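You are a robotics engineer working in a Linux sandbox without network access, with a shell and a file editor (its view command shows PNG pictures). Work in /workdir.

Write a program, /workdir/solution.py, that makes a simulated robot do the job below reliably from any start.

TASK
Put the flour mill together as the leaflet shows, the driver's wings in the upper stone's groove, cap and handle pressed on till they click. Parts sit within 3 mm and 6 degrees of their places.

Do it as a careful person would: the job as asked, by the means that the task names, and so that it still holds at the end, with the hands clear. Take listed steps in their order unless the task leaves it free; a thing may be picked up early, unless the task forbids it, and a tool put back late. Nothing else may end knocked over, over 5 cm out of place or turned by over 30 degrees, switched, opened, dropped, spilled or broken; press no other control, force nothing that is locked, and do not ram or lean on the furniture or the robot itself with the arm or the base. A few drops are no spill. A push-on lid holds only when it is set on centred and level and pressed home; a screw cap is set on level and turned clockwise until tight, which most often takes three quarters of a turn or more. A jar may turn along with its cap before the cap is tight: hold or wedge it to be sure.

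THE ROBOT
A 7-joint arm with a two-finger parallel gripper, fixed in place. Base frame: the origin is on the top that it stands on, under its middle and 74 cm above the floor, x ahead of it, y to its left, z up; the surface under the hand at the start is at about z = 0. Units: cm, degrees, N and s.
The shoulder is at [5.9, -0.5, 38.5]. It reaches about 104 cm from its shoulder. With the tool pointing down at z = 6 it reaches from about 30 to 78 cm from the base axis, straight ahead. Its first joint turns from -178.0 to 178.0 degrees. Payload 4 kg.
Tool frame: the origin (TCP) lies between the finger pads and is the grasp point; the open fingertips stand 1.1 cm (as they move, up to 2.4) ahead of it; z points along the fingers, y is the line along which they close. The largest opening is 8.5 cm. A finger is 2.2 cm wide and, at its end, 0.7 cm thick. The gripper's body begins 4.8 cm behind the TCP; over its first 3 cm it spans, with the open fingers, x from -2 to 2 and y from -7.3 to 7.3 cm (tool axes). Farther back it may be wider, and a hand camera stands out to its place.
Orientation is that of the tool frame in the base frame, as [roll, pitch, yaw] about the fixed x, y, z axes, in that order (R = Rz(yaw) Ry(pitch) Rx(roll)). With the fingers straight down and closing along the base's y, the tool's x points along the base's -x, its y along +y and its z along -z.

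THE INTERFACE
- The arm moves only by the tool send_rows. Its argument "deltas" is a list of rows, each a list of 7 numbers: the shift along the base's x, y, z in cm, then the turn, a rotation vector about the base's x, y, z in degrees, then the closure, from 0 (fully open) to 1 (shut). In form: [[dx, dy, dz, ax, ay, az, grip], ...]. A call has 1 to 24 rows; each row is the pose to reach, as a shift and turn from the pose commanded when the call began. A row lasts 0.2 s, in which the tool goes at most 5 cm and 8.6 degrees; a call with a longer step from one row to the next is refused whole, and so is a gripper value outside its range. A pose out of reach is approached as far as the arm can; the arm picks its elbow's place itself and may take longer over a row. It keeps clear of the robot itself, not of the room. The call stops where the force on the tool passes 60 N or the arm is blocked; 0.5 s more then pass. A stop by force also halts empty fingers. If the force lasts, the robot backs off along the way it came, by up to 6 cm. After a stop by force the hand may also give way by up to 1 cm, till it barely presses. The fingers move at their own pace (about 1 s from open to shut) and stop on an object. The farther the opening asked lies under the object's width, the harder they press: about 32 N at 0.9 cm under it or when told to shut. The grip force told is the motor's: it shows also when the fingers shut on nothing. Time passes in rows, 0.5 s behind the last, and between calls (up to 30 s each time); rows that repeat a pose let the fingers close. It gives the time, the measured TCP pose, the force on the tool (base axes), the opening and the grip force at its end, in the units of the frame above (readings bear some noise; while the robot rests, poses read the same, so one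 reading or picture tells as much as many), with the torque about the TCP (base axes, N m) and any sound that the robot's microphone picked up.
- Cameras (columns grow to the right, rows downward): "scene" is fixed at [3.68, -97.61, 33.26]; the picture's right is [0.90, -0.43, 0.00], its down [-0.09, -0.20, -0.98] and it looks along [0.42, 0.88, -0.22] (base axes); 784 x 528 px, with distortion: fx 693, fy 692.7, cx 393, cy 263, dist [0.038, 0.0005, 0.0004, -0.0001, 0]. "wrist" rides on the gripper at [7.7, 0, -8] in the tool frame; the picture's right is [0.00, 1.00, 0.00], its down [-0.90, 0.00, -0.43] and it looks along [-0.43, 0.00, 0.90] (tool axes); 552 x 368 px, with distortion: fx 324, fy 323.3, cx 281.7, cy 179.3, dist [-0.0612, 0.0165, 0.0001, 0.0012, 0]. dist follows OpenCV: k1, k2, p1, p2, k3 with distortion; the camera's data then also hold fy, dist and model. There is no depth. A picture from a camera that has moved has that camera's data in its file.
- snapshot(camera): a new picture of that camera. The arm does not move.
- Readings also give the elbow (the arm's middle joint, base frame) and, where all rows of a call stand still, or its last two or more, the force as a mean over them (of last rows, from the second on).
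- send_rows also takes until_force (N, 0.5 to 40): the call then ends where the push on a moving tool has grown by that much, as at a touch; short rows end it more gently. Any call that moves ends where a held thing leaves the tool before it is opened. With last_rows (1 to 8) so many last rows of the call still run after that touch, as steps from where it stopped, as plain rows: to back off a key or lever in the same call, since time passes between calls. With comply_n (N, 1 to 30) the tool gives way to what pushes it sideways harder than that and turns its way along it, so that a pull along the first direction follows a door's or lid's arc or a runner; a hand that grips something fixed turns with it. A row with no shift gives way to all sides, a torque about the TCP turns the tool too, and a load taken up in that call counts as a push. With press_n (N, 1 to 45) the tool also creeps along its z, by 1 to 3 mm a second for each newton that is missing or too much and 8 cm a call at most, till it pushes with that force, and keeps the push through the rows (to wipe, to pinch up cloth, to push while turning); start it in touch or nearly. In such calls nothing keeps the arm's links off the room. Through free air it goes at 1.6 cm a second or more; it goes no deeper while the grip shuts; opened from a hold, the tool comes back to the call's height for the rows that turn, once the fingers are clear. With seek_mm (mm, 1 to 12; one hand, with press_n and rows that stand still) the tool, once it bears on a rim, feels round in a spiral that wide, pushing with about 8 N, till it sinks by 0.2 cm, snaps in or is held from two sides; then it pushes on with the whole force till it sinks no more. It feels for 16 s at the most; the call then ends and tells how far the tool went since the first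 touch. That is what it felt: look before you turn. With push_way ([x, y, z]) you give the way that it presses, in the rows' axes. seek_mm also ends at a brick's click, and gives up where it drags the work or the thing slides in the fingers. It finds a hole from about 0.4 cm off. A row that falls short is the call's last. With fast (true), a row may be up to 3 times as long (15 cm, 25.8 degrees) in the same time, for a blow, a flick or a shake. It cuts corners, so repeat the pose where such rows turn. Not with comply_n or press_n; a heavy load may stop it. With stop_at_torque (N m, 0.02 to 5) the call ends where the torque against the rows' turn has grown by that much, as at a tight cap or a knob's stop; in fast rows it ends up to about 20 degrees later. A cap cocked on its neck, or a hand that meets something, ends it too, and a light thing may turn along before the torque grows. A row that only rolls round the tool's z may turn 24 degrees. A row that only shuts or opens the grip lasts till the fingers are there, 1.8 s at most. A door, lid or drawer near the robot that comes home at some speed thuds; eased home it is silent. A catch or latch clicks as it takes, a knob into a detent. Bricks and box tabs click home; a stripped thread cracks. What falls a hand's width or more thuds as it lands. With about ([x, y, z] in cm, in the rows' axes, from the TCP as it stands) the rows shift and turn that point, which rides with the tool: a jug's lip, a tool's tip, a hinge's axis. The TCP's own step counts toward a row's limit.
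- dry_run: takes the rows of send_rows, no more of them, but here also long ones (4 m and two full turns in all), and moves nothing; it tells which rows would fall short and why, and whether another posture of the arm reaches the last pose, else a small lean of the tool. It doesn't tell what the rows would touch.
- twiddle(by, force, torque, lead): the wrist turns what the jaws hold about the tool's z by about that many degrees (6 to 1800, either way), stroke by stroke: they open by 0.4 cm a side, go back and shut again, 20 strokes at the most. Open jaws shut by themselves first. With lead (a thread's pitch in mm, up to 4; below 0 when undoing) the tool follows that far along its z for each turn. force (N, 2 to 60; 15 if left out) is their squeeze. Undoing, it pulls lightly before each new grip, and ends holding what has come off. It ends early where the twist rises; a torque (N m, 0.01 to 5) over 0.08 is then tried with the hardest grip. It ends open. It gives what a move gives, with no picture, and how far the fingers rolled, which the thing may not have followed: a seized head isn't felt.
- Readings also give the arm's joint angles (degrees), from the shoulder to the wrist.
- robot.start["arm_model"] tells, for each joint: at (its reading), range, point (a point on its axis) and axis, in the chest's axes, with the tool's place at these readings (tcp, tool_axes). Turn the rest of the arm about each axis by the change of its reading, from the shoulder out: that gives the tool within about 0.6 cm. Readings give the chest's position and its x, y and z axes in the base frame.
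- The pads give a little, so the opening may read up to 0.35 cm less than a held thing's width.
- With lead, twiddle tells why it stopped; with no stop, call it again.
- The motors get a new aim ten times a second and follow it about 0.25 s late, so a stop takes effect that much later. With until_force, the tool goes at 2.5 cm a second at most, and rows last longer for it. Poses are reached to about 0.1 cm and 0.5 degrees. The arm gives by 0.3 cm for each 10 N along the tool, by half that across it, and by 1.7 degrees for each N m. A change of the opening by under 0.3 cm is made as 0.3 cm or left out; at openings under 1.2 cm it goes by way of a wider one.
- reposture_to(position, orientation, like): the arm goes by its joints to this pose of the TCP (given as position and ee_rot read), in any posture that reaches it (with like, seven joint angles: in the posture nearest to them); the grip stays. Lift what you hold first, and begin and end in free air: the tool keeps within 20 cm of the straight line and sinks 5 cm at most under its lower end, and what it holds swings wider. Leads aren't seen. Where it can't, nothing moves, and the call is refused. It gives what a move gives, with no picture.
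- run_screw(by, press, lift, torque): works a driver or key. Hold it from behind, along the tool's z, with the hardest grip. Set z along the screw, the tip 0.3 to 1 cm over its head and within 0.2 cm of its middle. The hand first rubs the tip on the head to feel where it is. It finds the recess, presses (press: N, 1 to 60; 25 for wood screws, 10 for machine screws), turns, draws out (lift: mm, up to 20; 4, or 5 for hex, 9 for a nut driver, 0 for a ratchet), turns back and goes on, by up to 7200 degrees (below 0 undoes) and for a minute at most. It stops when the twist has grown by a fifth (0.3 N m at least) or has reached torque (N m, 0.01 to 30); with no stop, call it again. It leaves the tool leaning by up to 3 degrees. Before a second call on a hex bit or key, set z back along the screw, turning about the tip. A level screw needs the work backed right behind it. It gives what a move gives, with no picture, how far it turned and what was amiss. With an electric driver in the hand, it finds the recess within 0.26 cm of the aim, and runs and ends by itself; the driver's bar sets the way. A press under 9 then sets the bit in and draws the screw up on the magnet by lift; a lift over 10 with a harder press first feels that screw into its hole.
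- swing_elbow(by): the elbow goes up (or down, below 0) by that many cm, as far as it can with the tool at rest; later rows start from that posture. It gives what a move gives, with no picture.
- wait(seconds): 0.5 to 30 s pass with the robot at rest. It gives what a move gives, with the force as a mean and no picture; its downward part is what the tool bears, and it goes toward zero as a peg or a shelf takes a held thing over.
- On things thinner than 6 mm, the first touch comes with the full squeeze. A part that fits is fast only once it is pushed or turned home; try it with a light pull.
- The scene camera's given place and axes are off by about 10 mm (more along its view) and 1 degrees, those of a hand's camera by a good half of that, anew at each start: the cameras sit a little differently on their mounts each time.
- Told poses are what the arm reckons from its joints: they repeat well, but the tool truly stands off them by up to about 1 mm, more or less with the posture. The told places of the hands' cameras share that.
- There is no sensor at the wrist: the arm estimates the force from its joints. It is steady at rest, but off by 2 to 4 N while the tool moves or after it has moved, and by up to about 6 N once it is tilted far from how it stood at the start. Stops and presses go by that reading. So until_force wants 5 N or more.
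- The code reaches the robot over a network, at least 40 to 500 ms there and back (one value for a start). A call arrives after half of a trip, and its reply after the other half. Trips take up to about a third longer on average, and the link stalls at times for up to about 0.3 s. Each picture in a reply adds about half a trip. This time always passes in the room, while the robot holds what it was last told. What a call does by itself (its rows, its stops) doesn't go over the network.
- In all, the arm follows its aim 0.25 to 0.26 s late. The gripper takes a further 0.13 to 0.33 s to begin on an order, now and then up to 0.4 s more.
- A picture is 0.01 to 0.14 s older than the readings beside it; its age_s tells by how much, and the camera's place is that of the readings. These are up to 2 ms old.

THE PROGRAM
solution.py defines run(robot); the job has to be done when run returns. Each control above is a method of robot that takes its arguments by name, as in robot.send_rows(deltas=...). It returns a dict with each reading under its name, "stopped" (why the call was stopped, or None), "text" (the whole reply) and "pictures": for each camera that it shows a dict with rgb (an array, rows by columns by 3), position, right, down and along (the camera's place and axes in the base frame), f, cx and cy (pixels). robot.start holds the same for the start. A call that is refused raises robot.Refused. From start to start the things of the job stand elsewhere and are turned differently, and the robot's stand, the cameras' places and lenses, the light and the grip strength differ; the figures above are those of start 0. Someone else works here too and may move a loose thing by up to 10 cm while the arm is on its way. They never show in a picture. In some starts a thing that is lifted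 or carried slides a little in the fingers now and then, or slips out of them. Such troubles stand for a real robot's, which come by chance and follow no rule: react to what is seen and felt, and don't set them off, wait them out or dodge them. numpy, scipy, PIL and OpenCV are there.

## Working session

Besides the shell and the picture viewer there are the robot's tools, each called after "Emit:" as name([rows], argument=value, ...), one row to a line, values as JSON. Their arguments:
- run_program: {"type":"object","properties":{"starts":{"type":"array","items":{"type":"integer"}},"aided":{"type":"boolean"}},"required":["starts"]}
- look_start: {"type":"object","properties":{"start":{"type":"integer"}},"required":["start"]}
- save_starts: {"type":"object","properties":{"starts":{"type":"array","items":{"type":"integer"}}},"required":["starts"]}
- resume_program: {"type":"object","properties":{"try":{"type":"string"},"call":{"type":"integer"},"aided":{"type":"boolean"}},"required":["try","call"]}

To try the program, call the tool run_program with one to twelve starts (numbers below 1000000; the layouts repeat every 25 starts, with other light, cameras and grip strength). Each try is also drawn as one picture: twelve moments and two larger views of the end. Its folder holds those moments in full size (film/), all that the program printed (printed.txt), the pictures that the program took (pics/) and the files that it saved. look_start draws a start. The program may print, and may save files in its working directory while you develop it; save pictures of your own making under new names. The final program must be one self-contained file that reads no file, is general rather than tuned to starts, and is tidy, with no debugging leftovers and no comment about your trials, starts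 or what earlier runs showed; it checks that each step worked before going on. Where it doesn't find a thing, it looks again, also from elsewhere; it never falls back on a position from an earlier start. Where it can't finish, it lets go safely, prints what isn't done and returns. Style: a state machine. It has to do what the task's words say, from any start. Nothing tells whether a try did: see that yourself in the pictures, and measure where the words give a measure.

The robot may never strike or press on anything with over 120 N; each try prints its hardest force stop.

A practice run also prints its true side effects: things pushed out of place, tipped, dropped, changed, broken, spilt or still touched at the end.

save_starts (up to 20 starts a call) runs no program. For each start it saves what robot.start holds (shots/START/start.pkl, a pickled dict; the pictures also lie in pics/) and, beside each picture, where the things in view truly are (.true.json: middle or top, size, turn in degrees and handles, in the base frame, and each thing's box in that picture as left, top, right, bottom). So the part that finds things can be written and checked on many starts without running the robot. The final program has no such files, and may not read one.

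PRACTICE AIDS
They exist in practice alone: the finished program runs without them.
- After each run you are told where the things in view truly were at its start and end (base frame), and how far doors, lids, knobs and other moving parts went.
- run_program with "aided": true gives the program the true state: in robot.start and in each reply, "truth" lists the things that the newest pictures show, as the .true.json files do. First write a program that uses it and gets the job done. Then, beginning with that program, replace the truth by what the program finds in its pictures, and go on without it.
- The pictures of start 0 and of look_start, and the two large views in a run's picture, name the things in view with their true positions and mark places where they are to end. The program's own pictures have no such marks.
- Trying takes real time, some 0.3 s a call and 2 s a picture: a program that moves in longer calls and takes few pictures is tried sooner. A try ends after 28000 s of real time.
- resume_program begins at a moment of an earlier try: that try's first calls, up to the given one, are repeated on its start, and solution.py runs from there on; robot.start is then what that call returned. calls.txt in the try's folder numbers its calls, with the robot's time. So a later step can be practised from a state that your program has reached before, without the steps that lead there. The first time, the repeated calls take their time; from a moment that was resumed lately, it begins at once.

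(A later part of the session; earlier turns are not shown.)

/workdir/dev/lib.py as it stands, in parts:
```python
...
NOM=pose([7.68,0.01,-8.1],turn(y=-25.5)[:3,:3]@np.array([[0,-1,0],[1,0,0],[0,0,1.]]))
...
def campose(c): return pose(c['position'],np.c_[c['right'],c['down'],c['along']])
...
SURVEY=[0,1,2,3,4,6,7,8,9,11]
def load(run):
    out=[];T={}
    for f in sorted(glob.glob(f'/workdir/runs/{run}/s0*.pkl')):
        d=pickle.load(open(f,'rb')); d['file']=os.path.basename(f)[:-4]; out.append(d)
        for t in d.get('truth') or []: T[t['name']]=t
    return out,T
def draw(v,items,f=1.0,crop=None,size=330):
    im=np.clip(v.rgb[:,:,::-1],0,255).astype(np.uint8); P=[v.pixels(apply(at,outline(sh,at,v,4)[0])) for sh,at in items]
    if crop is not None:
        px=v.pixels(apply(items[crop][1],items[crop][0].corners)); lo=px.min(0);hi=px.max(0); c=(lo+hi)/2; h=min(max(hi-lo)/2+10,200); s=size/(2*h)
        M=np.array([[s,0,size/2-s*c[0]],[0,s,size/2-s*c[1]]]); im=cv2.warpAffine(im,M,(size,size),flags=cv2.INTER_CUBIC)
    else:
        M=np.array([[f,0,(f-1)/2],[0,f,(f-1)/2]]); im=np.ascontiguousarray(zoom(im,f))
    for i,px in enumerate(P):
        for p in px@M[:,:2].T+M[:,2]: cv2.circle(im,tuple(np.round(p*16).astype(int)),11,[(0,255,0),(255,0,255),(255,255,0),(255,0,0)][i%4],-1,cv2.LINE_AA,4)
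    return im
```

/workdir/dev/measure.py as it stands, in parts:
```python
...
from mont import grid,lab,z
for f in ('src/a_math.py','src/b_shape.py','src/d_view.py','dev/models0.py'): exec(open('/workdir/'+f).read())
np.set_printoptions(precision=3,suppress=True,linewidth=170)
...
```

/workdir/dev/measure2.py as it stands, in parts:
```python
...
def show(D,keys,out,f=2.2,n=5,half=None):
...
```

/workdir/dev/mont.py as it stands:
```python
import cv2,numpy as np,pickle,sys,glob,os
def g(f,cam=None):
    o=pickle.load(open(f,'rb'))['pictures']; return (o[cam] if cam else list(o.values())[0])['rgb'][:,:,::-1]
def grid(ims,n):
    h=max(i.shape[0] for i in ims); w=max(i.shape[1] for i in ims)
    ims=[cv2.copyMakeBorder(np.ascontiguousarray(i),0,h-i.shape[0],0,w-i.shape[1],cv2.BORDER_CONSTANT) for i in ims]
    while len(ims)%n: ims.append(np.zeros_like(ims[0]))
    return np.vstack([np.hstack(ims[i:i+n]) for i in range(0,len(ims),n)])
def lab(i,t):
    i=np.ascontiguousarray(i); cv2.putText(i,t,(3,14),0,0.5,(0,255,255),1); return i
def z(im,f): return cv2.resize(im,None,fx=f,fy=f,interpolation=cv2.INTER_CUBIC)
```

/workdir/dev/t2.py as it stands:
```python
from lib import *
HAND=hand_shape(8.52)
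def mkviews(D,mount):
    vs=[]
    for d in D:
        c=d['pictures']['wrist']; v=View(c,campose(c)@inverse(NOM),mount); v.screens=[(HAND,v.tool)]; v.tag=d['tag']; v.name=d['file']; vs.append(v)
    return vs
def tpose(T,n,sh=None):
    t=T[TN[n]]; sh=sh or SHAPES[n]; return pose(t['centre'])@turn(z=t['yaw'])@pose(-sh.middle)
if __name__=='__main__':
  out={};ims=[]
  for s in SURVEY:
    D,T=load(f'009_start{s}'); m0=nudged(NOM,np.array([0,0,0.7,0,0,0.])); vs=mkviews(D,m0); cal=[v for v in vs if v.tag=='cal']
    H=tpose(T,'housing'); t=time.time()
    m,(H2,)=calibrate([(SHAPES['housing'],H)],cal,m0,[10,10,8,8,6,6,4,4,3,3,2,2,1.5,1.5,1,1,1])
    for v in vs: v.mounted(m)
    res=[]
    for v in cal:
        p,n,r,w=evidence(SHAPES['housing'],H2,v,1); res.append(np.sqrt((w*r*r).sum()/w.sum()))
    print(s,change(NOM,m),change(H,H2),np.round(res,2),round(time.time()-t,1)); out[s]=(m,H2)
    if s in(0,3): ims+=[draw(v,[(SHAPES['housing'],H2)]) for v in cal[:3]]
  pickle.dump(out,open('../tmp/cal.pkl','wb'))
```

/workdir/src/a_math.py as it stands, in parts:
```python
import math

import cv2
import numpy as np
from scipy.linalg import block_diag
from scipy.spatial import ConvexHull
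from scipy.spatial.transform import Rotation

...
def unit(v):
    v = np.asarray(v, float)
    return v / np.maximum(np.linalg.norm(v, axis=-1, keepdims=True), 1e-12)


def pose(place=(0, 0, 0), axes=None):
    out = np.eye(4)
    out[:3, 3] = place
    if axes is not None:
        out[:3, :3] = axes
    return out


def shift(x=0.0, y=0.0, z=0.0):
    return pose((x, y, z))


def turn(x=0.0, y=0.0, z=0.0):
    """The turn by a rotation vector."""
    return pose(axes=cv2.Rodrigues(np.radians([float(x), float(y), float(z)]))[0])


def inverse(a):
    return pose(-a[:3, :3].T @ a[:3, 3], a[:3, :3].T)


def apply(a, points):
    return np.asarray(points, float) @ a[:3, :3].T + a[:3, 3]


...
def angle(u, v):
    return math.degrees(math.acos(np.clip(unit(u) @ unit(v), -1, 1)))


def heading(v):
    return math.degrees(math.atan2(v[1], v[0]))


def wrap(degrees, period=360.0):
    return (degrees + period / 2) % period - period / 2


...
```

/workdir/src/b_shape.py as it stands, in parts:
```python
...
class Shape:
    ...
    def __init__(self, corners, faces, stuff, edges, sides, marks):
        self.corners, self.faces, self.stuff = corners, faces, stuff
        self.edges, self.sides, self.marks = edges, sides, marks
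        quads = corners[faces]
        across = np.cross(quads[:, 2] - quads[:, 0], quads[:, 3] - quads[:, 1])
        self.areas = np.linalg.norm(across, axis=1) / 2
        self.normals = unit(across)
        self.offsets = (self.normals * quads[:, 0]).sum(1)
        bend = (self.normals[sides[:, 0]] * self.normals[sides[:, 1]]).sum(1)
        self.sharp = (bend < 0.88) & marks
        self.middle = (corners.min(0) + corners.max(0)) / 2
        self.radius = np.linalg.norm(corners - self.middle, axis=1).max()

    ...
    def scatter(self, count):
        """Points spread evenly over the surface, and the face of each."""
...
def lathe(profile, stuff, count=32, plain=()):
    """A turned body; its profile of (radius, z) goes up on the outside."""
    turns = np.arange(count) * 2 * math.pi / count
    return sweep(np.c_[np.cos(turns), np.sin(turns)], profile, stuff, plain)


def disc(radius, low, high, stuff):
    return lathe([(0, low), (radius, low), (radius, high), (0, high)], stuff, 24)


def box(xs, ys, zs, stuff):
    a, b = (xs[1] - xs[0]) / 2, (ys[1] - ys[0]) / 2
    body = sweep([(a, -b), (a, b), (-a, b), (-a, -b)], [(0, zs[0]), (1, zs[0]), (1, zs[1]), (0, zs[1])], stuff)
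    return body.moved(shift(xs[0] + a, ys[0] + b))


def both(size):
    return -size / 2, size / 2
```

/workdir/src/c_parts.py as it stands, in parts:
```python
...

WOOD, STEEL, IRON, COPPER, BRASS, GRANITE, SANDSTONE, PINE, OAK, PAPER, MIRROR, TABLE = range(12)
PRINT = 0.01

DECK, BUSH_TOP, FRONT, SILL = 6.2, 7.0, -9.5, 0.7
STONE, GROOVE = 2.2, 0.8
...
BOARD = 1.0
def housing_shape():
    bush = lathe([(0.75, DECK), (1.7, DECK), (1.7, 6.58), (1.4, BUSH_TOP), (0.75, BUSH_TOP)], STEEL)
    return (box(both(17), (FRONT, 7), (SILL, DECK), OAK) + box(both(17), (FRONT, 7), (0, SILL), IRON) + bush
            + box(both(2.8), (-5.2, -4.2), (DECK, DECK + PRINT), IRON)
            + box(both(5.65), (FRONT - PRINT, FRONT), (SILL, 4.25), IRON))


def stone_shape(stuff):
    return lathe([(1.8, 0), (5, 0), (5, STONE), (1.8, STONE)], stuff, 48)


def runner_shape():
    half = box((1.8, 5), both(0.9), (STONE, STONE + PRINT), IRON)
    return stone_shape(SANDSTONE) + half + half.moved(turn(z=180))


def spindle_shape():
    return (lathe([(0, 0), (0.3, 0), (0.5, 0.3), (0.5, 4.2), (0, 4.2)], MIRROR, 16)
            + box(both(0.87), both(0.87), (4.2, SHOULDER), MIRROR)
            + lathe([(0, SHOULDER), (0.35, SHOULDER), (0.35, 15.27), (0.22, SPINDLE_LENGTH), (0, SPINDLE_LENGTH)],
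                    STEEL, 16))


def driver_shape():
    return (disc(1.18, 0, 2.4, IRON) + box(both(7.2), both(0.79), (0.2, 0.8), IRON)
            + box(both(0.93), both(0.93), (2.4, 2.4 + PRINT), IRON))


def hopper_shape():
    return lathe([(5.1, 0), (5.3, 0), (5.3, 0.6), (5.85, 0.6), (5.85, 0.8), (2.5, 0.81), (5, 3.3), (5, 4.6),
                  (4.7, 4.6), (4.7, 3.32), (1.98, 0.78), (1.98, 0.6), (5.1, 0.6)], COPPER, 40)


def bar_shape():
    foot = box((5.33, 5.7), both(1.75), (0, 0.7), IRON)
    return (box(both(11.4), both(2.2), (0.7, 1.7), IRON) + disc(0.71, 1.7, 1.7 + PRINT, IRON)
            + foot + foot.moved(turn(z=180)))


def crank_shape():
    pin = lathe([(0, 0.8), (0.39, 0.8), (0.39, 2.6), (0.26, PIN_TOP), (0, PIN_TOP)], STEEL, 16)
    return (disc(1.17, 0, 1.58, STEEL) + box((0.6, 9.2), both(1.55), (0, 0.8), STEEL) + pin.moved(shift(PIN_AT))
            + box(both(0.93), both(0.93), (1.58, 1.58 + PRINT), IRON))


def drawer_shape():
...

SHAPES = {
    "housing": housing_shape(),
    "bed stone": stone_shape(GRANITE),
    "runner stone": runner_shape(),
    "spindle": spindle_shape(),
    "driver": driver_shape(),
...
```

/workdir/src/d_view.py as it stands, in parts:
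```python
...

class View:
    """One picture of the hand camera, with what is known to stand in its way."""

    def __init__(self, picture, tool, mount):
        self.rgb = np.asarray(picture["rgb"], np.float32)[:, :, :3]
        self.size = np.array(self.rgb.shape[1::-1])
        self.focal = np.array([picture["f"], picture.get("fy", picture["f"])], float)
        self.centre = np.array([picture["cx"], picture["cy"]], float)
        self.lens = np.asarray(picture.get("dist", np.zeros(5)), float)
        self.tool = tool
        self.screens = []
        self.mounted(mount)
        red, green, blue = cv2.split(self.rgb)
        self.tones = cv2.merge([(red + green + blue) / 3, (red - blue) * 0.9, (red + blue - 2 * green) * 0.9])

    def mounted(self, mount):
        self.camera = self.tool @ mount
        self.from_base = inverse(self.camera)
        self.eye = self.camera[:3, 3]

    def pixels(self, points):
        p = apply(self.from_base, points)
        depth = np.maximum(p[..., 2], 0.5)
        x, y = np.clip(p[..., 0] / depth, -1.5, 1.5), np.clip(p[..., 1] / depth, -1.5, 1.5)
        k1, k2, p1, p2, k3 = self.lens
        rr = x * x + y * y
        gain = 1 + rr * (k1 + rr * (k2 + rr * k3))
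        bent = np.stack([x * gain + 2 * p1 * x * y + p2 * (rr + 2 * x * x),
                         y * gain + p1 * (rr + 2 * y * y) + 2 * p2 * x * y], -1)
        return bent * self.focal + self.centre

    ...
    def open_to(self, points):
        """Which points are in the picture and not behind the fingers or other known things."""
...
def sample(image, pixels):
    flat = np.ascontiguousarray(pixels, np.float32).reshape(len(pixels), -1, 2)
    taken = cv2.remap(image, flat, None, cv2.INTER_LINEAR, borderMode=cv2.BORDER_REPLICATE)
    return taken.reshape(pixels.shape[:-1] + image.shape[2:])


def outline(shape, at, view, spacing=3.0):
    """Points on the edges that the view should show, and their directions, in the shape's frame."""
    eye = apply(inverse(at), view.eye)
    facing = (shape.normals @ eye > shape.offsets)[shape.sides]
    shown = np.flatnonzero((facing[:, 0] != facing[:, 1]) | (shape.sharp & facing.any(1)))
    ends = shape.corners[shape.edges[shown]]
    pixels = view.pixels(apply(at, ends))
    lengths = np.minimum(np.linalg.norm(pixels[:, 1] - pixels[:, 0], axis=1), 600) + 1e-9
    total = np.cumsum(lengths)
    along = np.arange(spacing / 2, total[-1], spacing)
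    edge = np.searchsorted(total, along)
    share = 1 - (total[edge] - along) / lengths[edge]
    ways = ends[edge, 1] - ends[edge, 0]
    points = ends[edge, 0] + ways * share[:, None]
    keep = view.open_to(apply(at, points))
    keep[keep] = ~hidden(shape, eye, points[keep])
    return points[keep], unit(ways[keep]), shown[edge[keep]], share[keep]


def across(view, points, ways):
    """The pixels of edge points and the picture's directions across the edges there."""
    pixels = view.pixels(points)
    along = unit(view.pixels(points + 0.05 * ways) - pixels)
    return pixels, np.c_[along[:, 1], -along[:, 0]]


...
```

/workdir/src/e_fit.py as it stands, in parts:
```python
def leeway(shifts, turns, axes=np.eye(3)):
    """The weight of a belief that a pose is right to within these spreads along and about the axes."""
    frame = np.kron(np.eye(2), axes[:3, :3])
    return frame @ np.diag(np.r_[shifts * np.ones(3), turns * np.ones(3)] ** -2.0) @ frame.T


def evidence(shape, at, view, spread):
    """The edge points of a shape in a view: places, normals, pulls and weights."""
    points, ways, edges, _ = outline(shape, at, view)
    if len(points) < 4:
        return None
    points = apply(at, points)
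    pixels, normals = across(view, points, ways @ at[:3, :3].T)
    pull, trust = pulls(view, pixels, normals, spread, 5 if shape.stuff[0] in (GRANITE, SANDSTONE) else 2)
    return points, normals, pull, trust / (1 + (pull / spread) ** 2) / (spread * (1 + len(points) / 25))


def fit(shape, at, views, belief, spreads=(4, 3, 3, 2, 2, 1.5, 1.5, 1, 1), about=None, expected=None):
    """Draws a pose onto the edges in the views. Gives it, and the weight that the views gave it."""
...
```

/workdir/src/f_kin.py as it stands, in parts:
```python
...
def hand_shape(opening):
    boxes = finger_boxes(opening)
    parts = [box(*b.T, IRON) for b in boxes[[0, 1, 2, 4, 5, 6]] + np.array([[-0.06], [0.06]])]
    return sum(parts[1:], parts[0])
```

```bash
cd /workdir/dev && cat > t5.py <<'E'
from t2 import *
C=pickle.load(open('../tmp/cal.pkl','rb')); WW=pickle.load(open('../tmp/world.pkl','rb'))
def shp(n): return SHAPES['board' if n[:5]=='board' else n]
def feats(rgb):
    l=np.log(cv2.GaussianBlur(rgb,(0,0),1.0)+8); r,g,b=cv2.split(l)
    grey=np.log(rgb.mean(2)+8); fine=np.abs(cv2.GaussianBlur(grey,(0,0),0.7)-cv2.GaussianBlur(grey,(0,0),1.6))
    rough=np.log(cv2.medianBlur(fine,5)+0.004); rough=cv2.GaussianBlur(rough,(0,0),1.5)
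    return cv2.merge([(r+g+b)/3,r-b,r+b-2*g,rough])
def table_ref(vs):
    f=np.concatenate([feats(v.rgb)[:240:4,::4].reshape(-1,4) for v in vs])
    f=f[f[:,1]>0.45]; return np.median(f,0)
if __name__=='__main__':
  S={}
  for s in SURVEY:
    D,T=load(f'009_start{s}'); vs=mkviews(D,C[s][0]); W=WW[s]; ref=table_ref(vs[:3]); print(s,ref)
    for v in vs:
        F=feats(v.rgb)
        allsc=[(shp(n),W[n]) for n in W]
        for n in list(W)+['table']:
            if n=='table':
                P=apply(W['housing'],np.random.rand(500,3)*[90,30,0]-[45,15,0]); m=np.full(500,TABLE)
            else:
                sh=shp(n); P,f=sh.scatter(500); eye=apply(inverse(W[n]),v.eye); k=((unit(eye-P)*sh.normals[f]).sum(1)>0.3); P=apply(W[n],P[k]); m=sh.stuff[f[k]]
            v.screens=[(HAND,v.tool)]+allsc; k=v.open_to(P)
            if k.sum()==0: continue
            x=sample(F,v.pixels(P[k]))
            for mm in set(m[k]): S.setdefault((n,mm),[]).append((s,x[m[k]==mm],ref))
  pickle.dump(S,open('../tmp/stats.pkl','wb'))
  names='WOOD STEEL IRON COPPER BRASS GRANITE SANDSTONE PINE OAK PAPER MIRROR TABLE'.split()
  for (n,m),L in S.items():
    x=np.concatenate([a-r*[1,1,1,0] for _,a,r in L]); print(f'{n:13s}{names[m]:10s}',len(x),np.percentile(x,[10,50,90],axis=0).T.round(2).tolist())
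E
time python t5.py; python -c "import matplotlib; print(matplotlib.__version__)"; python -c "import sklearn"
```

```text
0 [ 5.01  0.58 -0.09 -4.87]
1 [ 5.    0.59 -0.14 -4.63]
2 [ 4.95  0.53 -0.12 -4.73]
3 [ 4.98  0.53 -0.13 -4.65]
4 [ 4.94  0.55 -0.17 -4.86]
6 [ 4.96  0.51 -0.19 -4.68]
7 [ 5.06  0.61 -0.17 -4.82]
8 [ 4.97  0.63 -0.09 -4.74]
9 [ 5.08  0.61 -0.12 -4.81]
11 [ 4.87  0.6  -0.14 -4.79]
housing      OAK        8255 [[-0.62, -0.08, 0.06], [0.01, 0.14, 0.24], [-0.02, 0.02, 0.08], [-4.96, -4.58, -3.49]]
housing      STEEL      344 [[-0.4, 0.02, 0.4], [-0.57, -0.47, -0.03], [0.08, 0.13, 0.15], [-3.82, -3.11, -2.54]]
board1       PINE       14090 [[-0.17, 0.14, 0.27], [-0.2, -0.15, -0.07], [-0.03, -0.0, 0.02], [-5.07, -4.76, -3.51]]
board2       PINE       14148 [[-0.11, 0.19, 0.32], [-0.22, -0.17, -0.1], [-0.02, 0.0, 0.02], [-5.16, -4.9, -4.07]]
hopper       COPPER     10523 [[-1.34, -0.76, -0.28], [0.3, 0.64, 1.19], [0.04, 0.13, 0.24], [-4.61, -3.73, -2.39]]
bed stone    GRANITE    15694 [[-0.77, -0.09, 0.14], [-0.5, -0.47, -0.29], [0.09, 0.12, 0.13], [-3.26, -2.61, -2.18]]
runner stone IRON       636 [[-0.94, -0.57, -0.23], [-0.28, -0.23, -0.15], [0.03, 0.05, 0.08], [-2.83, -2.38, -1.96]]
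runner stone SANDSTONE  10128 [[-0.64, -0.02, 0.21], [-0.32, -0.26, -0.13], [0.03, 0.06, 0.08], [-3.49, -2.85, -2.31]]
hoop         WOOD       6598 [[-1.0, -0.64, -0.25], [0.12, 0.32, 0.41], [-0.03, -0.0, 0.04], [-4.49, -3.84, -3.21]]
drawer       WOOD       11050 [[-1.17, -0.64, -0.18], [-0.02, 0.21, 0.44], [-0.04, 0.02, 0.12], [-4.47, -3.48, -2.48]]
drawer       IRON       443 [[-1.32, -0.9, -0.53], [-0.49, -0.26, -0.06], [0.03, 0.11, 0.16], [-3.41, -2.7, -2.18]]
bar          IRON       15356 [[-1.36, -0.74, -0.52], [-0.53, -0.46, -0.19], [0.04, 0.13, 0.15], [-4.58, -3.22, -2.19]]
driver       IRON       11252 [[-1.67, -0.99, -0.53], [-0.52, -0.37, -0.17], [0.02, 0.11, 0.16], [-3.36, -2.52, -1.83]]
crank        STEEL      10048 [[-0.59, -0.03, 0.17], [-0.53, -0.46, -0.11], [0.01, 0.11, 0.13], [-4.71, -3.46, -2.19]]
table        TABLE      9191 [[-0.37, -0.11, 0.07], [-0.08, 0.0, 0.06], [-0.02, 0.01, 0.06], [-5.03, -4.7, -3.69]]
leaflet      PAPER      2707 [[-0.59, 0.12, 0.34], [-0.46, -0.42, 0.11], [0.07, 0.1, 0.12], [-4.92, -3.72, -2.75]]
crank        IRON       355 [[-1.55, -0.87, -0.2], [-0.51, -0.37, -0.15], [0.02, 0.09, 0.13], [-2.41, -1.82, -1.35]]
cap          BRASS      10383 [[-0.85, -0.49, -0.16], [0.2, 0.59, 1.05], [-0.72, -0.45, -0.17], [-3.57, -2.96, -2.43]]
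spring       STEEL      6314 [[-0.4, -0.17, 0.08], [-0.46, -0.36, -0.22], [0.03, 0.09, 0.12], [-3.78, -3.16, -2.57]]
handle       WOOD       9513 [[-0.68, -0.31, -0.09], [0.08, 0.19, 0.29], [-0.02, 0.02, 0.06], [-4.28, -3.72, -3.08]]
spindle      STEEL      403 [[-0.33, -0.17, 0.07], [-0.44, -0.3, -0.18], [0.06, 0.1, 0.13], [-3.69, -3.1, -2.65]]
spindle      MIRROR     5387 [[-0.4, -0.2, -0.0], [-0.18, -0.09, -0.01], [-0.03, -0.01, 0.03], [-4.43, -3.57, -2.8]]
housing      IRON       147 [[-1.54, -1.06, -0.66], [-0.08, 0.0, 0.13], [0.02, 0.06, 0.11], [-2.83, -2.35, -2.01]]
real	0m6.819s
user	0m6.713s
sys	0m0.223s
Traceback (most recent call last):
  File "<string>", line 1, in <module>
    import matplotlib; print(matplotlib.__version__)
    ^^^^^^^^^^^^^^^^^
ModuleNotFoundError: No module named 'matplotlib'
Traceback (most recent call last):
  File "<string>", line 1, in <module>
    import sklearn
ModuleNotFoundError: No module named 'sklearn'
```

```bash
cd /workdir && python - <<'E'
s=open('src/c_parts.py').read()
s=s.replace("WOOD, STEEL, IRON, COPPER, BRASS, GRANITE, SANDSTONE, PINE, OAK, PAPER, MIRROR, TABLE = range(12)\n","""WOOD, OAK, PINE, TIMBER, STEEL, MIRROR, IRON, SHADE, COPPER, BRASS, GRANITE, SANDSTONE, PAPER = range(13)
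""")
s=s.replace("(DECK, DECK + PRINT), IRON)","(DECK, DECK + PRINT), SHADE)").replace("(SILL, 4.25), IRON)","(SILL, 4.25), SHADE)").replace("(STONE, STONE + PRINT), IRON)","(STONE, STONE + PRINT), SHADE)")
s=s.replace("(2.4, 2.4 + PRINT), IRON)","(2.4, 2.4 + PRINT), MIRROR)").replace("1.7 + PRINT, IRON)","1.7 + PRINT, MIRROR)").replace("1.58 + PRINT), IRON)","1.58 + PRINT), MIRROR)").replace("(0, SILL), IRON)","(0, SILL), SHADE)")
i=s.index('SHAPES = {')
s=s[:i]+'''class Part:
    """A thing's shape, the turn after which it looks the same (0: round), and the rolls at which it can lie."""

    def __init__(self, shape, period, rolls=(0,)):
        self.shape, self.period = shape, period
        self.rests = []
        for roll in rolls:
            rolled = turn(x=roll) @ pose(-shape.middle)
            self.rests.append(shift(z=-apply(rolled, shape.corners)[:, 2].min()) @ rolled)


PARTS = {
    "housing": Part(housing_shape(), 360),
    "bed stone": Part(stone_shape(GRANITE), 0),
    "runner stone": Part(runner_shape(), 180),
    "spindle": Part(spindle_shape(), 90, (0, 90)),
    "driver": Part(driver_shape(), 180, (0, 90, 180)),
    "spring": Part(lathe([(0.86, 0), (1.04, 0), (1.04, 3.15), (0.86, 3.15)], STEEL, 24), 0, (0, 90)),
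    "hoop": Part(lathe([(5.39, 0), (5.85, 0), (5.85, 5.4), (5.39, 5.4)], WOOD, 48), 0, (0, 90)),
    "hopper": Part(hopper_shape(), 0, (0, 103, 180)),
    "bar": Part(bar_shape(), 180, (0, 90, 180)),
    "crank": Part(crank_shape(), 360, (0, 90, -90, 140, -140)),
    "cap": Part(lathe([(0, 0), (1.09, 0), (1.09, 1.35), (0.99, 1.66), (0.57, 2), (0, 2)], BRASS, plain=(2, 3, 4)),
                0, (0, 90, 180)),
    "handle": Part(lathe([(0, 0), (1, 0), (1.1, 2.12), (1.3, 3.4), (1.2, 4.2), (0.74, 4.6), (0, 4.6)], WOOD,
                         plain=(2, 3, 4, 5)), 0, (0, 85, 180)),
    "drawer": Part(drawer_shape(), 360, (0, 180)),
    "board": Part(box(both(28), both(30), (0, BOARD), PINE), 180),
    "leaflet": Part(box(both(42), (0, 0.3), (0, 30.2), PAPER).moved(shift(0, -9.4, 0.4) @ turn(x=-30))
                    + box(both(42), both(19.3), (0, 0.3), PAPER), 360),
}
'''
open('src/c_parts.py','w').write(s)

s=open('src/b_shape.py').read()
s=s.replace("        self.offsets = (self.normals * quads[:, 0]).sum(1)\n","        self.centres = quads.mean(1)\n        self.offsets = (self.normals * self.centres).sum(1)\n")
open('src/b_shape.py','w').write(s)

s=open('src/d_view.py').read()
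s=s.replace('''class View:
    """One picture of the hand camera, with what is known to stand in its way."""

    def __init__(self, picture, tool, mount):''','''# Each material's ranges of lightness, warmth and tint (against the table's) and of roughness.
ANY = (-9, 9)
LOOKS = {
    WOOD: ((-1.6, -0.12), (0.09, 0.5), (-0.15, 0.2), ANY),
    OAK: (ANY, (0.06, 0.4), (-0.15, 0.2), ANY),
    PINE: ((-0.5, 9), (-0.3, -0.08), (-0.1, 0.07), (-9, -3.6)),
    TIMBER: (ANY, (-0.27, 9), ANY, ANY),
    STEEL: ((-0.6, 9), (-9, -0.3), ANY, ANY),
    IRON: ((-9, -0.42), (-9, -0.15), ANY, ANY),
    SHADE: ((-9, -0.45), ANY, ANY, ANY),
    COPPER: (ANY, (0.38, 9), (0.0, 9), ANY),
    BRASS: (ANY, (0.0, 9), (-9, -0.17), ANY),
    GRANITE: (ANY, (-9, -0.36), ANY, (-3.4, 9)),
    SANDSTONE: (ANY, (-0.37, -0.1), ANY, (-3.5, 9)),
    PAPER: ((-0.5, 9), (-9, -0.3), ANY, ANY),
}
SOFTNESS = (0.25, 0.1, 0.1, 0.5)
BEARINGS = 8


def colours(rgb):
    """Each pixel's lightness, warmth, tint and roughness."""
    red, green, blue = cv2.split(np.log(cv2.GaussianBlur(rgb, (0, 0), 1.0) + 8))
    grey = np.log(rgb.mean(2) + 8)
    grain = np.abs(cv2.GaussianBlur(grey, (0, 0), 0.7) - cv2.GaussianBlur(grey, (0, 0), 1.6))
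    rough = cv2.GaussianBlur(np.log(cv2.medianBlur(grain, 5) + 0.004), (0, 0), 1.5)
    return cv2.merge([(red + green + blue) / 3, red - blue, red + blue - 2 * green, rough])


def table_colour(views):
    seen = np.concatenate([colours(view.rgb)[::4, ::4].reshape(-1, 4) for view in views])
    return np.median(seen[seen[:, 1] > min(0.45, np.percentile(seen[:, 1], 85))], axis=0) * (1, 1, 1, 0)


class View:
    """One picture of the hand camera, with what is known to stand in its way."""

    def __init__(self, picture, tool, mount, table):''')
s=s.replace('''        self.tool = tool
''','''        self.tool, self.table = tool, table
''')
s=s.replace('''    def pixels(self, points):''','''    @cached_property
    def materials(self):
        """For each pixel and material, from 0 to 100: how like it the pixel looks."""
        features = cv2.split((colours(self.rgb) - self.table).astype(np.float32))
        out = np.zeros(self.rgb.shape[:2] + (PAPER + 1,), np.int8)
        for stuff, ranges in LOOKS.items():
            like = 100.0
            for value, (low, high), soft in zip(features, ranges, SOFTNESS):
                like = like * np.clip(np.minimum(value - low, high - value) / soft + 0.5, 0, 1)
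            out[..., stuff] = cv2.GaussianBlur(like, (0, 0), 0.8)
        return out

    @cached_property
    def edges(self):
        """For each pixel and bearing, from 0 to 100: how plainly an edge runs by it, across that bearing."""
        tones = cv2.GaussianBlur(self.tones, (0, 0), 0.9)
        gain = np.sqrt(140 / (tones[..., 0] + 20))
        right, down = (cv2.Sobel(tones, cv2.CV_32F, *way, scale=1 / 8) for way in ((1, 0), (0, 1)))
        busy = cv2.GaussianBlur(np.sqrt((right ** 2 + down ** 2).sum(2)) * gain, (0, 0), 5)
        out = np.zeros(self.rgb.shape[:2] + (BEARINGS,), np.int8)
        x, y = np.meshgrid(np.arange(-5, 6), np.arange(-5, 6))
        for k in range(BEARINGS):
            c, s = math.cos(k * math.pi / BEARINGS), math.sin(k * math.pi / BEARINGS)
            stroke = np.exp(-(x * c + y * s) ** 2 / 0.5 - (y * c - x * s) ** 2 / 12)
            over, along = (np.sqrt((cv2.filter2D(slope, -1, stroke / stroke.sum()) ** 2).sum(2))
                           for slope in (right * c + down * s, down * c - right * s))
            strength = np.maximum(over - along, 0) * gain
            out[..., k] = 100 * strength ** 2 / (strength ** 2 + (1.5 + 0.6 * busy) ** 2)
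        return out

    def read(self, maps, pixels, layer):
        x, y = np.moveaxis(np.clip(pixels + 0.5, 0, self.size - 1).astype(int), -1, 0)
        return maps[y, x, layer] / 100

    def pixels(self, points):''')
s=s.replace('''    """Points on the edges that the view should show, and their directions, in the shape's frame."""''','''    """Points on the edges that the view should show: places, directions, faces, and which are on a contour."""''')
s=s.replace('''    return points[keep], unit(ways[keep]), shown[edge[keep]], share[keep]
''','''    edge = shown[edge[keep]]
    face = shape.sides[edge, (shape.areas[shape.sides[edge]] * facing[edge]).argmax(1)]
    return apply(at, points[keep]), unit(ways[keep]) @ at[:3, :3].T, face, ~facing[edge].all(1)
''')
open('src/d_view.py','w').write(s)
s=open('src/e_fit.py').read()
s=s.replace('''    points, ways, edges, _ = outline(shape, at, view)
''','''    points, ways, _, _ = outline(shape, at, view)
''').replace('''    points = apply(at, points)
    pixels, normals = across(view, points, ways @ at[:3, :3].T)''','''    pixels, normals = across(view, points, ways)''')
open('src/e_fit.py','w').write(s)
s=open('src/a_math.py').read()
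s=s.replace("import math\n","import math\nfrom functools import cached_property\n").replace("from scipy.spatial import ConvexHull\n","")
open('src/a_math.py','w').write(s)
s=open('dev/lib.py').read()
s=s.replace("v.pixels(apply(at,outline(sh,at,v,4)[0]))","v.pixels(outline(sh,at,v,4)[0])")
s+='''SHAPES={k:p.shape for k,p in PARTS.items()}
HAND=hand_shape(8.52)
def mkviews(D,mount):
    vs=[]
    for d in D:
        c=d['pictures']['wrist']; v=View(c,campose(c)@inverse(NOM),mount,None); v.screens=[(HAND,v.tool)]; v.tag=d['tag']; v.name=d['file']; vs.append(v)
    t=table_colour(vs[:3])
    for v in vs: v.table=t
    return vs
'''
open('dev/lib.py','w').write(s)
E
cat > src/g_find.py <<'E'


# ----------------------------------------------------------------------------
# Finding things in pictures
# ----------------------------------------------------------------------------

PLAN = np.stack(np.meshgrid(np.arange(-40.0, 121), np.arange(-100.0, 101), indexing="ij"), -1)
STILL = np.zeros((1, 3))


def lattice(reach, step, axes=(X, Y)):
    """Shifts within a disc."""
    ticks = np.arange(-(reach // step), reach // step + 1) * step
    return np.array([a * axes[0] + b * axes[1] for a in ticks for b in ticks if math.hypot(a, b) <= reach + 1e-6])


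def likeness(shape, at, views, moves=STILL, inset=2.0):
    """From 0 to 1, for each shift of the pose: how well the views bear out the shape's edges and colours."""
    total, count = np.zeros(len(moves)), 0.3
    for view in views:
        points, ways, faces, contour = outline(shape, at, view, max(3.0, 60 * shape.radius / np.linalg.norm(
            view.eye - at[:3, 3]) / 2))
        if len(points) < 6:
            continue
        pixels, normals = across(view, points, ways)
        inward = view.pixels(points + 0.05 * unit(apply(at, shape.centres[faces]) - points)) - pixels
        inward = normals * np.sign((inward * normals).sum(1))[:, None] * inset
        drift = view.pixels(points[:, None] + np.eye(3) * 0.5) - view.pixels(points[:, None] - np.eye(3) * 0.5)
        moved = pixels + np.tensordot(moves, drift, (1, 1))
        bearing = np.round(np.arctan2(normals[:, 1], normals[:, 0]) * BEARINGS / math.pi).astype(int) % BEARINGS
        edge = np.maximum.reduce([view.read(view.edges, moved + inward * k, bearing) for k in (-0.5, 0, 0.5)])
        stuff = shape.stuff[faces]
        colour = (view.read(view.materials, moved + inward * 1.3, stuff)
                  - view.read(view.materials, moved - inward * 1.3, stuff) * contour)
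        weights = np.bincount(stuff)[stuff] ** -0.5
        shown = view.open_to(apply(at, shape.scatter(30)[0])).mean()
        total += shown * np.where(stuff == MIRROR, edge * 0.8, (edge + colour) / 2) @ weights / weights.sum()
        count += shown
    return total / count


def plan_map(stuff, height, views):
    """For each square of the plan, how like a material it looks at a height."""
    points = np.c_[PLAN.reshape(-1, 2), np.full(PLAN[..., 0].size, height)]
    total, count = np.zeros(len(points)), np.full(len(points), 0.2)
    for view in views:
        seen = view.open_to(points)
        total[seen] += view.read(view.materials, view.pixels(points[seen]), stuff)
        count[seen] += 1
    return (total / count).reshape(PLAN.shape[:2])


def table_top(views):
    """For each square of the plan, how far inside the table's edge it lies, as far as the views show."""
    wooden = cv2.morphologyEx((plan_map(TIMBER, 0, views) > 0.6).astype(np.uint8), cv2.MORPH_OPEN, np.ones((5, 5)))
    _, labels, sizes, _ = cv2.connectedComponentsWithStats(wooden)
    top = np.zeros_like(wooden)
    if len(sizes) > 1:
        largest = labels == 1 + sizes[1:, cv2.CC_STAT_AREA].argmax()
        cv2.fillConvexPoly(top, cv2.convexHull(cv2.findNonZero(largest.astype(np.uint8))), 1)
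    return cv2.distanceTransform(top, cv2.DIST_L2, 3)


def likely_spots(shape, views, allowed, count):
    """The places on the plan with the most of the shape's material, in a patch of its size."""
    amount = plan_map(shape.stuff[0], BOARD / 2 + shape.middle[2], views) * allowed
    size = 0.45 * shape.radius
    patch = cv2.GaussianBlur(amount, (0, 0), size) - 0.7 * cv2.GaussianBlur(amount, (0, 0), 2.5 * size)
    patch[~allowed] = 0
    spots = []
    while len(spots) < count and patch.max() > 0.01:
        spots.append(PLAN.reshape(-1, 2)[patch.argmax()])
        patch[np.linalg.norm(PLAN - spots[-1], axis=2) < max(3.0, 0.7 * shape.radius)] = 0
    return spots


def clearest(views, shape, at, count):
    """The views that show the most of a shape, and largest."""
    points = apply(at, shape.scatter(30)[0])
    worth = [view.open_to(points).mean() ** 2 / np.linalg.norm(view.eye - points.mean(0)) for view in views]
    return [views[k] for k in np.argsort(worth)[::-1][:count] if worth[k] > 0]


def search(part, rests, spots, views, floor, reach):
    """The best match for a part that lies in one of the rests near one of the spots: its likeness and pose."""
    shape = part.shape
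    coarse = max(1.0, shape.radius / 7)
    moves = lattice(reach, 0.45 * coarse)
    guesses = []
    for spot in spots:
        site = shift(*spot, floor(np.array([spot]))[0])
        near = clearest(views, shape, site @ rests[0], 4)
        for rest in rests:
            upright = abs(rest[2, 2]) > 0.99
            span = part.period if upright else 360
            for yaw in np.linspace(0, span, max(1, round(span / min(30, 70 * coarse / shape.radius))), False):
                at = site @ turn(z=yaw) @ rest
                scores = likeness(shape, at, near, moves, 2.5 * coarse ** 0.5)
                guesses.append((scores.max(), pose(moves[scores.argmax()]) @ at, near))
    best = (0.0, None)
    for _, at, near in sorted(guesses, key=lambda guess: -guess[0])[:8]:
        tips = 8 if shape.radius < 10 else 0.3
        at, _ = fit(shape, at, near, leeway((1, 1, 0.4), (tips, tips, 10)), np.array([3, 3, 2, 2, 1.5]) * coarse ** 0.5)
        score = likeness(shape, at, near)[0] - 0.02 * (at[2, 2] < 0.7) - 0.02 * (at[2, 2] < -0.5)
        best = max(best, (score, at), key=lambda guess: guess[0])
    return best
E
cat > dev/t6.py <<'E'
from lib import *
C=pickle.load(open('../tmp/cal.pkl','rb')); WW=pickle.load(open('../tmp/world.pkl','rb'))
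def err(n,at,W):
    if at is None: return 'NONE'
    p=PARTS[n]; best=None
    for k in ([n] if n!='board' else ['board1','board2']):
        w=W[k]; d=np.linalg.norm(apply(at,p.shape.middle)-apply(w,p.shape.middle)); t=angle(at[:3,2],w[:3,2]); y=wrap(heading((inverse(w)@at)[:3,0]),p.period) if p.period else 0
        if best is None or d<best[0]: best=(d,t,y)
    return ('' if best[0]<0.6 and best[1]<20 and abs(best[2])<8 else '**')+'%.1f/%.0f/%.0f'%best
for s in ([int(a) for a in sys.argv[1:]] or SURVEY):
    D,T=load(f'009_start{s}'); vs=mkviews(D,NOM); W=WW[s]; fan=vs[:3]; t0=time.time()
    top=table_top(fan); flat=lambda p:np.zeros(len(p))
    p=PARTS['housing']; sp=likely_spots(p.shape,fan,top>3,3); sc,at=search(p,p.rests,sp,fan,flat,5)
    line=[f"housing {sc:.2f} {err('housing',at,W)} {time.time()-t0:.0f}s"]
    for v in vs: v.mounted(C[s][0]); v.screens.append((p.shape,W['housing']))
    found={}; boards=[]; allowed=top>0
    def floor(P):
        z=np.zeros(len(P))
        for b in boards: z[(np.abs(apply(inverse(b),np.c_[P[:,:2],np.zeros(len(P))])[:,:2])<(14,15)).all(1)]=1
        return z
    for n in ('board','board','leaflet','hopper','bed stone','runner stone','bar','driver','cap','hoop','drawer','crank','spring','handle'):
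        t0=time.time(); p=PARTS[n]; big=n in('board','leaflet'); use=vs[:9] if big else [v for v in vs if v.tag!='cal']
        if n=='leaflet' or len(boards)==0: top=table_top(use)
        al=top>0
        if n=='board' and boards: al=al&(floor(PLAN.reshape(-1,2)).reshape(al.shape)==0)
        sp=likely_spots(p.shape,use,al,2 if big else 4); sc,at=search(p,p.rests,sp,use,flat if big else floor,10 if big else 3)
        line.append(f"{n[:6]} {sc:.2f} {err(n,at,W)} {time.time()-t0:.0f}s")
        if n=='board': boards.append(at)
        elif at is not None:
            for v in vs: v.screens.append((p.shape,at))
    print(s,' | '.join(line),flush=True)
E
cd dev && time python t6.py 0 3
```

```text
0 housing 0.56 0.6/0/0 2s | board 0.52 0.1/0/0 2s | board 0.46 0.1/0/0 1s | leafle 0.45 **4.5/0/-1 1s | hopper 0.62 0.0/0/0 5s | bed st 0.64 0.0/0/0 1s | runner 0.59 0.2/1/-0 2s | bar 0.62 0.0/1/0 4s | driver 0.59 0.1/0/0 3s | cap 0.80 0.0/2/0 1s | hoop 0.41 **0.6/8/0 3s | drawer 0.57 0.0/1/0 5s | crank 0.34 **48.4/91/171 3s | spring 0.44 **36.8/95/0 1s | handle 0.69 0.1/2/0 1s
3 housing 0.50 **0.9/0/-1 2s | board 0.45 0.4/0/-1 2s | board 0.37 0.3/1/0 1s | leafle 0.46 **0.8/1/0 2s | hopper 0.62 0.0/0/0 5s | bed st 0.63 0.1/0/0 1s | runner 0.48 **0.8/2/-5 2s | bar 0.59 0.1/0/-0 3s | driver 0.52 0.1/2/1 2s | cap 0.74 0.1/19/0 0s | hoop 0.59 0.5/2/0 3s | drawer 0.56 0.1/1/1 5s | crank 0.47 **29.1/82/170 7s | spring 0.51 **66.8/88/0 1s | handle 0.69 0.0/0/0 1s
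real	1m10.650s
user	1m16.522s
sys	0m0.363s
```

```bash
cd /workdir/dev && cat > t7.py <<'E'
from lib import *
C=pickle.load(open('../tmp/cal.pkl','rb')); WW=pickle.load(open('../tmp/world.pkl','rb'))
ims=[]
for s in (0,3):
    D,T=load(f'009_start{s}'); vs=mkviews(D,C[s][0]); W=WW[s]; use=[v for v in vs if v.tag!='cal']
    top=table_top(use)
    for v in vs: v.screens+=[(SHAPES[n],W[n]) for n in ('housing','leaflet','hopper','bed stone','runner stone','bar','driver')]
    for m,h in ((TIMBER,0),(STEEL,2),(WOOD,2),(PINE,1)):
        im=cv2.cvtColor((plan_map(m,h,use)*255).astype(np.uint8),cv2.COLOR_GRAY2BGR); im[(top>0)&(top<1.5)]=(0,0,255)
        ims.append(zoom(np.ascontiguousarray(im[::-1,::-1]),2))
cv2.imwrite('../tmp/m.png',grid(ims,4))
E
python t7.py
```

```text
(no output)
```

View /workdir/tmp/m.png

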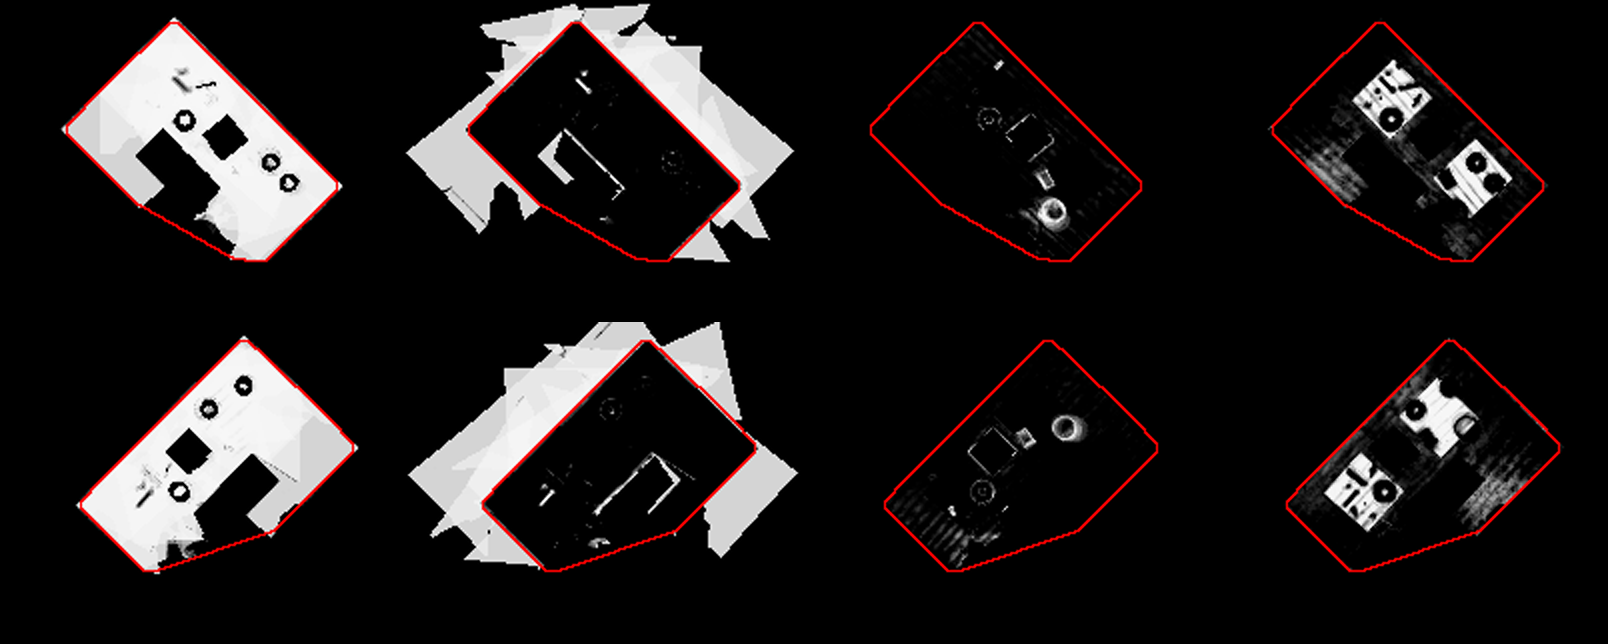

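```bash
cd /workdir/dev && cat > t8.py <<'E'
from lib import *
C=pickle.load(open('../tmp/cal.pkl','rb')); WW=pickle.load(open('../tmp/world.pkl','rb'))
def ortho(v,frame,xs,ys,z,k):
    x,y=np.meshgrid(np.arange(xs[0],xs[1],1/k),np.arange(ys[1],ys[0],-1/k))
    P=apply(frame,np.stack([x,y,np.full_like(x,z)],-1)); px=v.pixels(P)
    im=cv2.remap(v.rgb[:,:,::-1],px.astype(np.float32),None,cv2.INTER_CUBIC); return np.clip(im,0,255).astype(np.uint8)
ims=[]
sock=disc(1.2,1,3.8,PINE); 
for s in (0,6,8):
    D,T=load(f'009_start{s}'); vs=mkviews(D,C[s][0]); W=WW[s]; B=W['board1']
    print(s,apply(inverse(B),W['spindle'][:3,3]))
    use=[v for v in vs if v.tag=='mid'][4:]
    for v in use[:4]:
        im=draw(v,[(sock,B@shift(6,11)),(disc(0.4,1,2.8,PINE),B@shift(4,3)),(box((0,9),(0,14),(1,1.01),PINE),B)][::-1],crop=0,size=400); ims.append(im)
cv2.imwrite('../tmp/m.png',grid(ims,4))
E
python t8.py
```

```text
0 [ 5.97 11.01  1.17]
6 [ 5.94 11.03  1.15]
8 [ 6.07 10.98  1.1 ]
```

View /workdir/tmp/m.png

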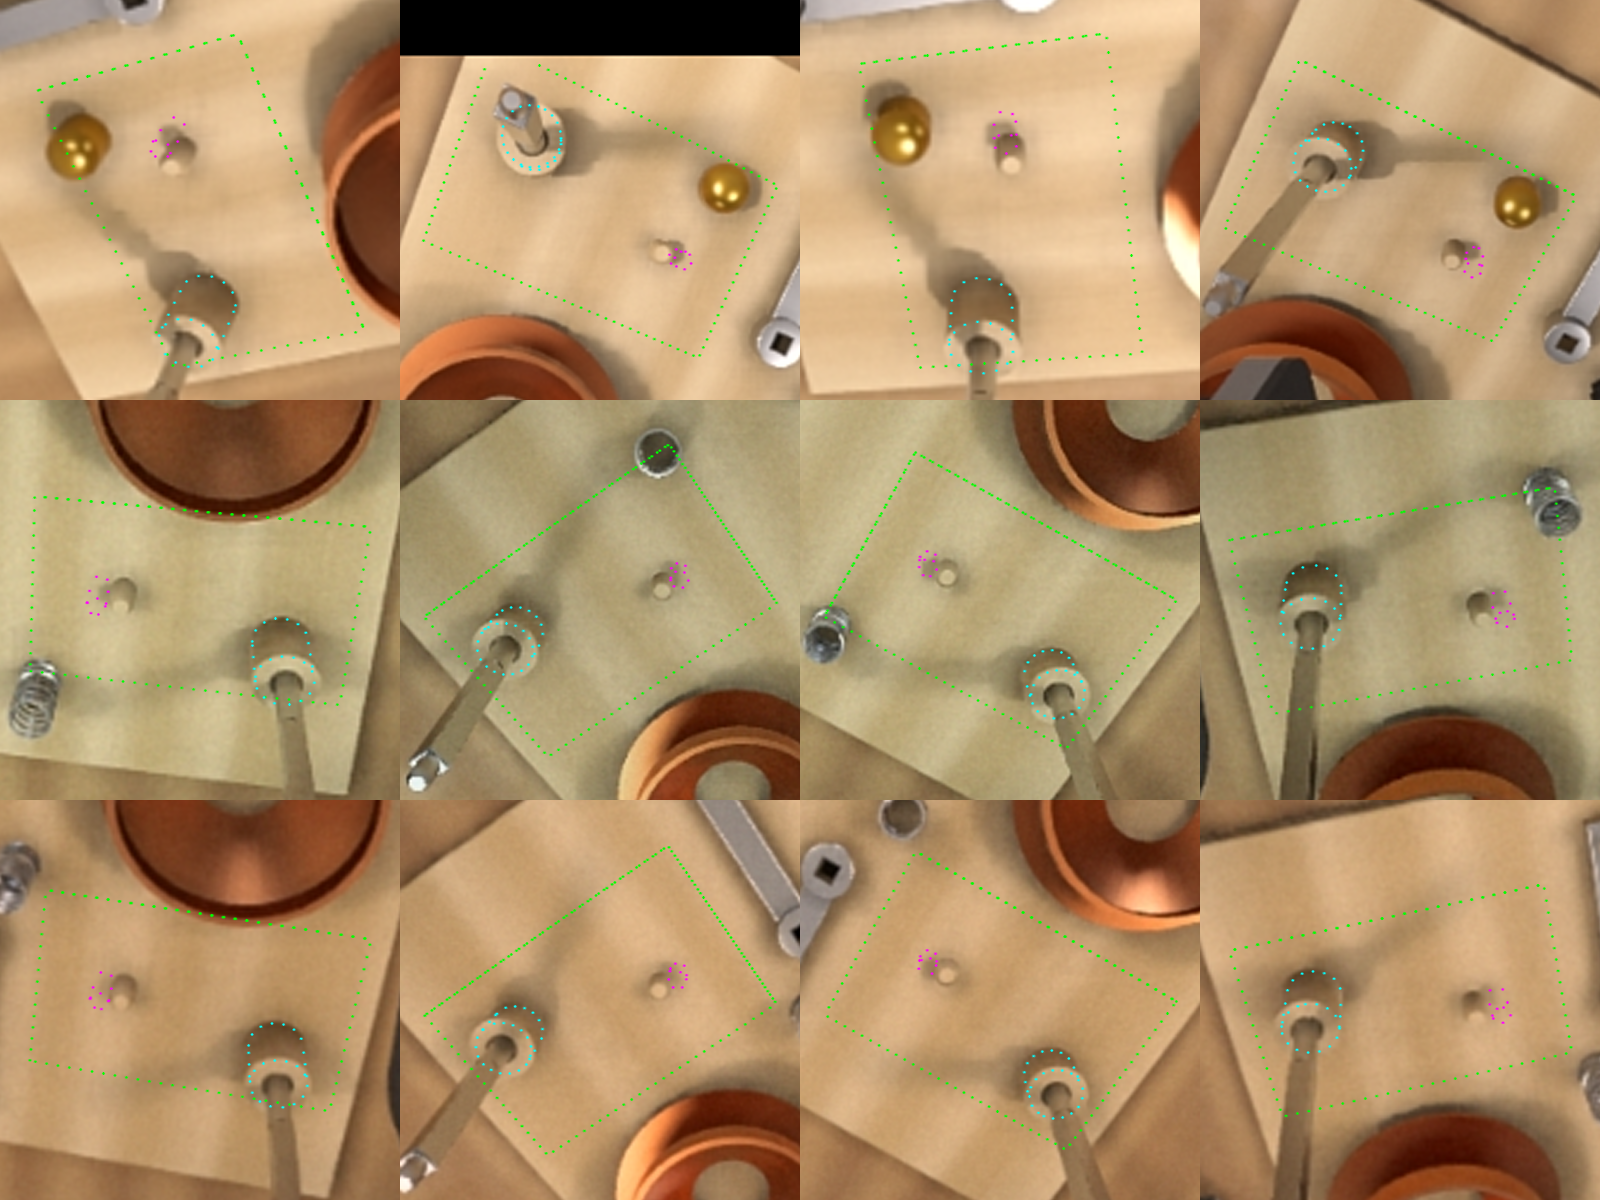

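```bash
cd /workdir/dev && cat > t9.py <<'E'
from lib import *
C=pickle.load(open('../tmp/cal.pkl','rb'))
ims=[]
items=[(disc(13,0,3,IRON),np.eye(4)),(box(both(22),both(22),(8,12),IRON),np.eye(4))]
for s in (0,3,4):
    D,T=load(f'009_start{s}'); vs=mkviews(D,C[s][0])
    best=sorted(vs,key=lambda v:-len(outline(*items[0],v)[0])-len(outline(*items[1],v)[0]))[:1]
    ims+=[draw(v,items) for v in best]
for s in (0,3,4):
    c=pickle.load(open(f'../shots/{s}/start.pkl','rb'))['pictures']['scene']; v=View(c,campose(c),np.eye(4),None); ims.append(draw(v,items)[130:498,:552])
cv2.imwrite('../tmp/m.png',grid(ims,3))
E
python t9.py
```

```text
(no output)
```

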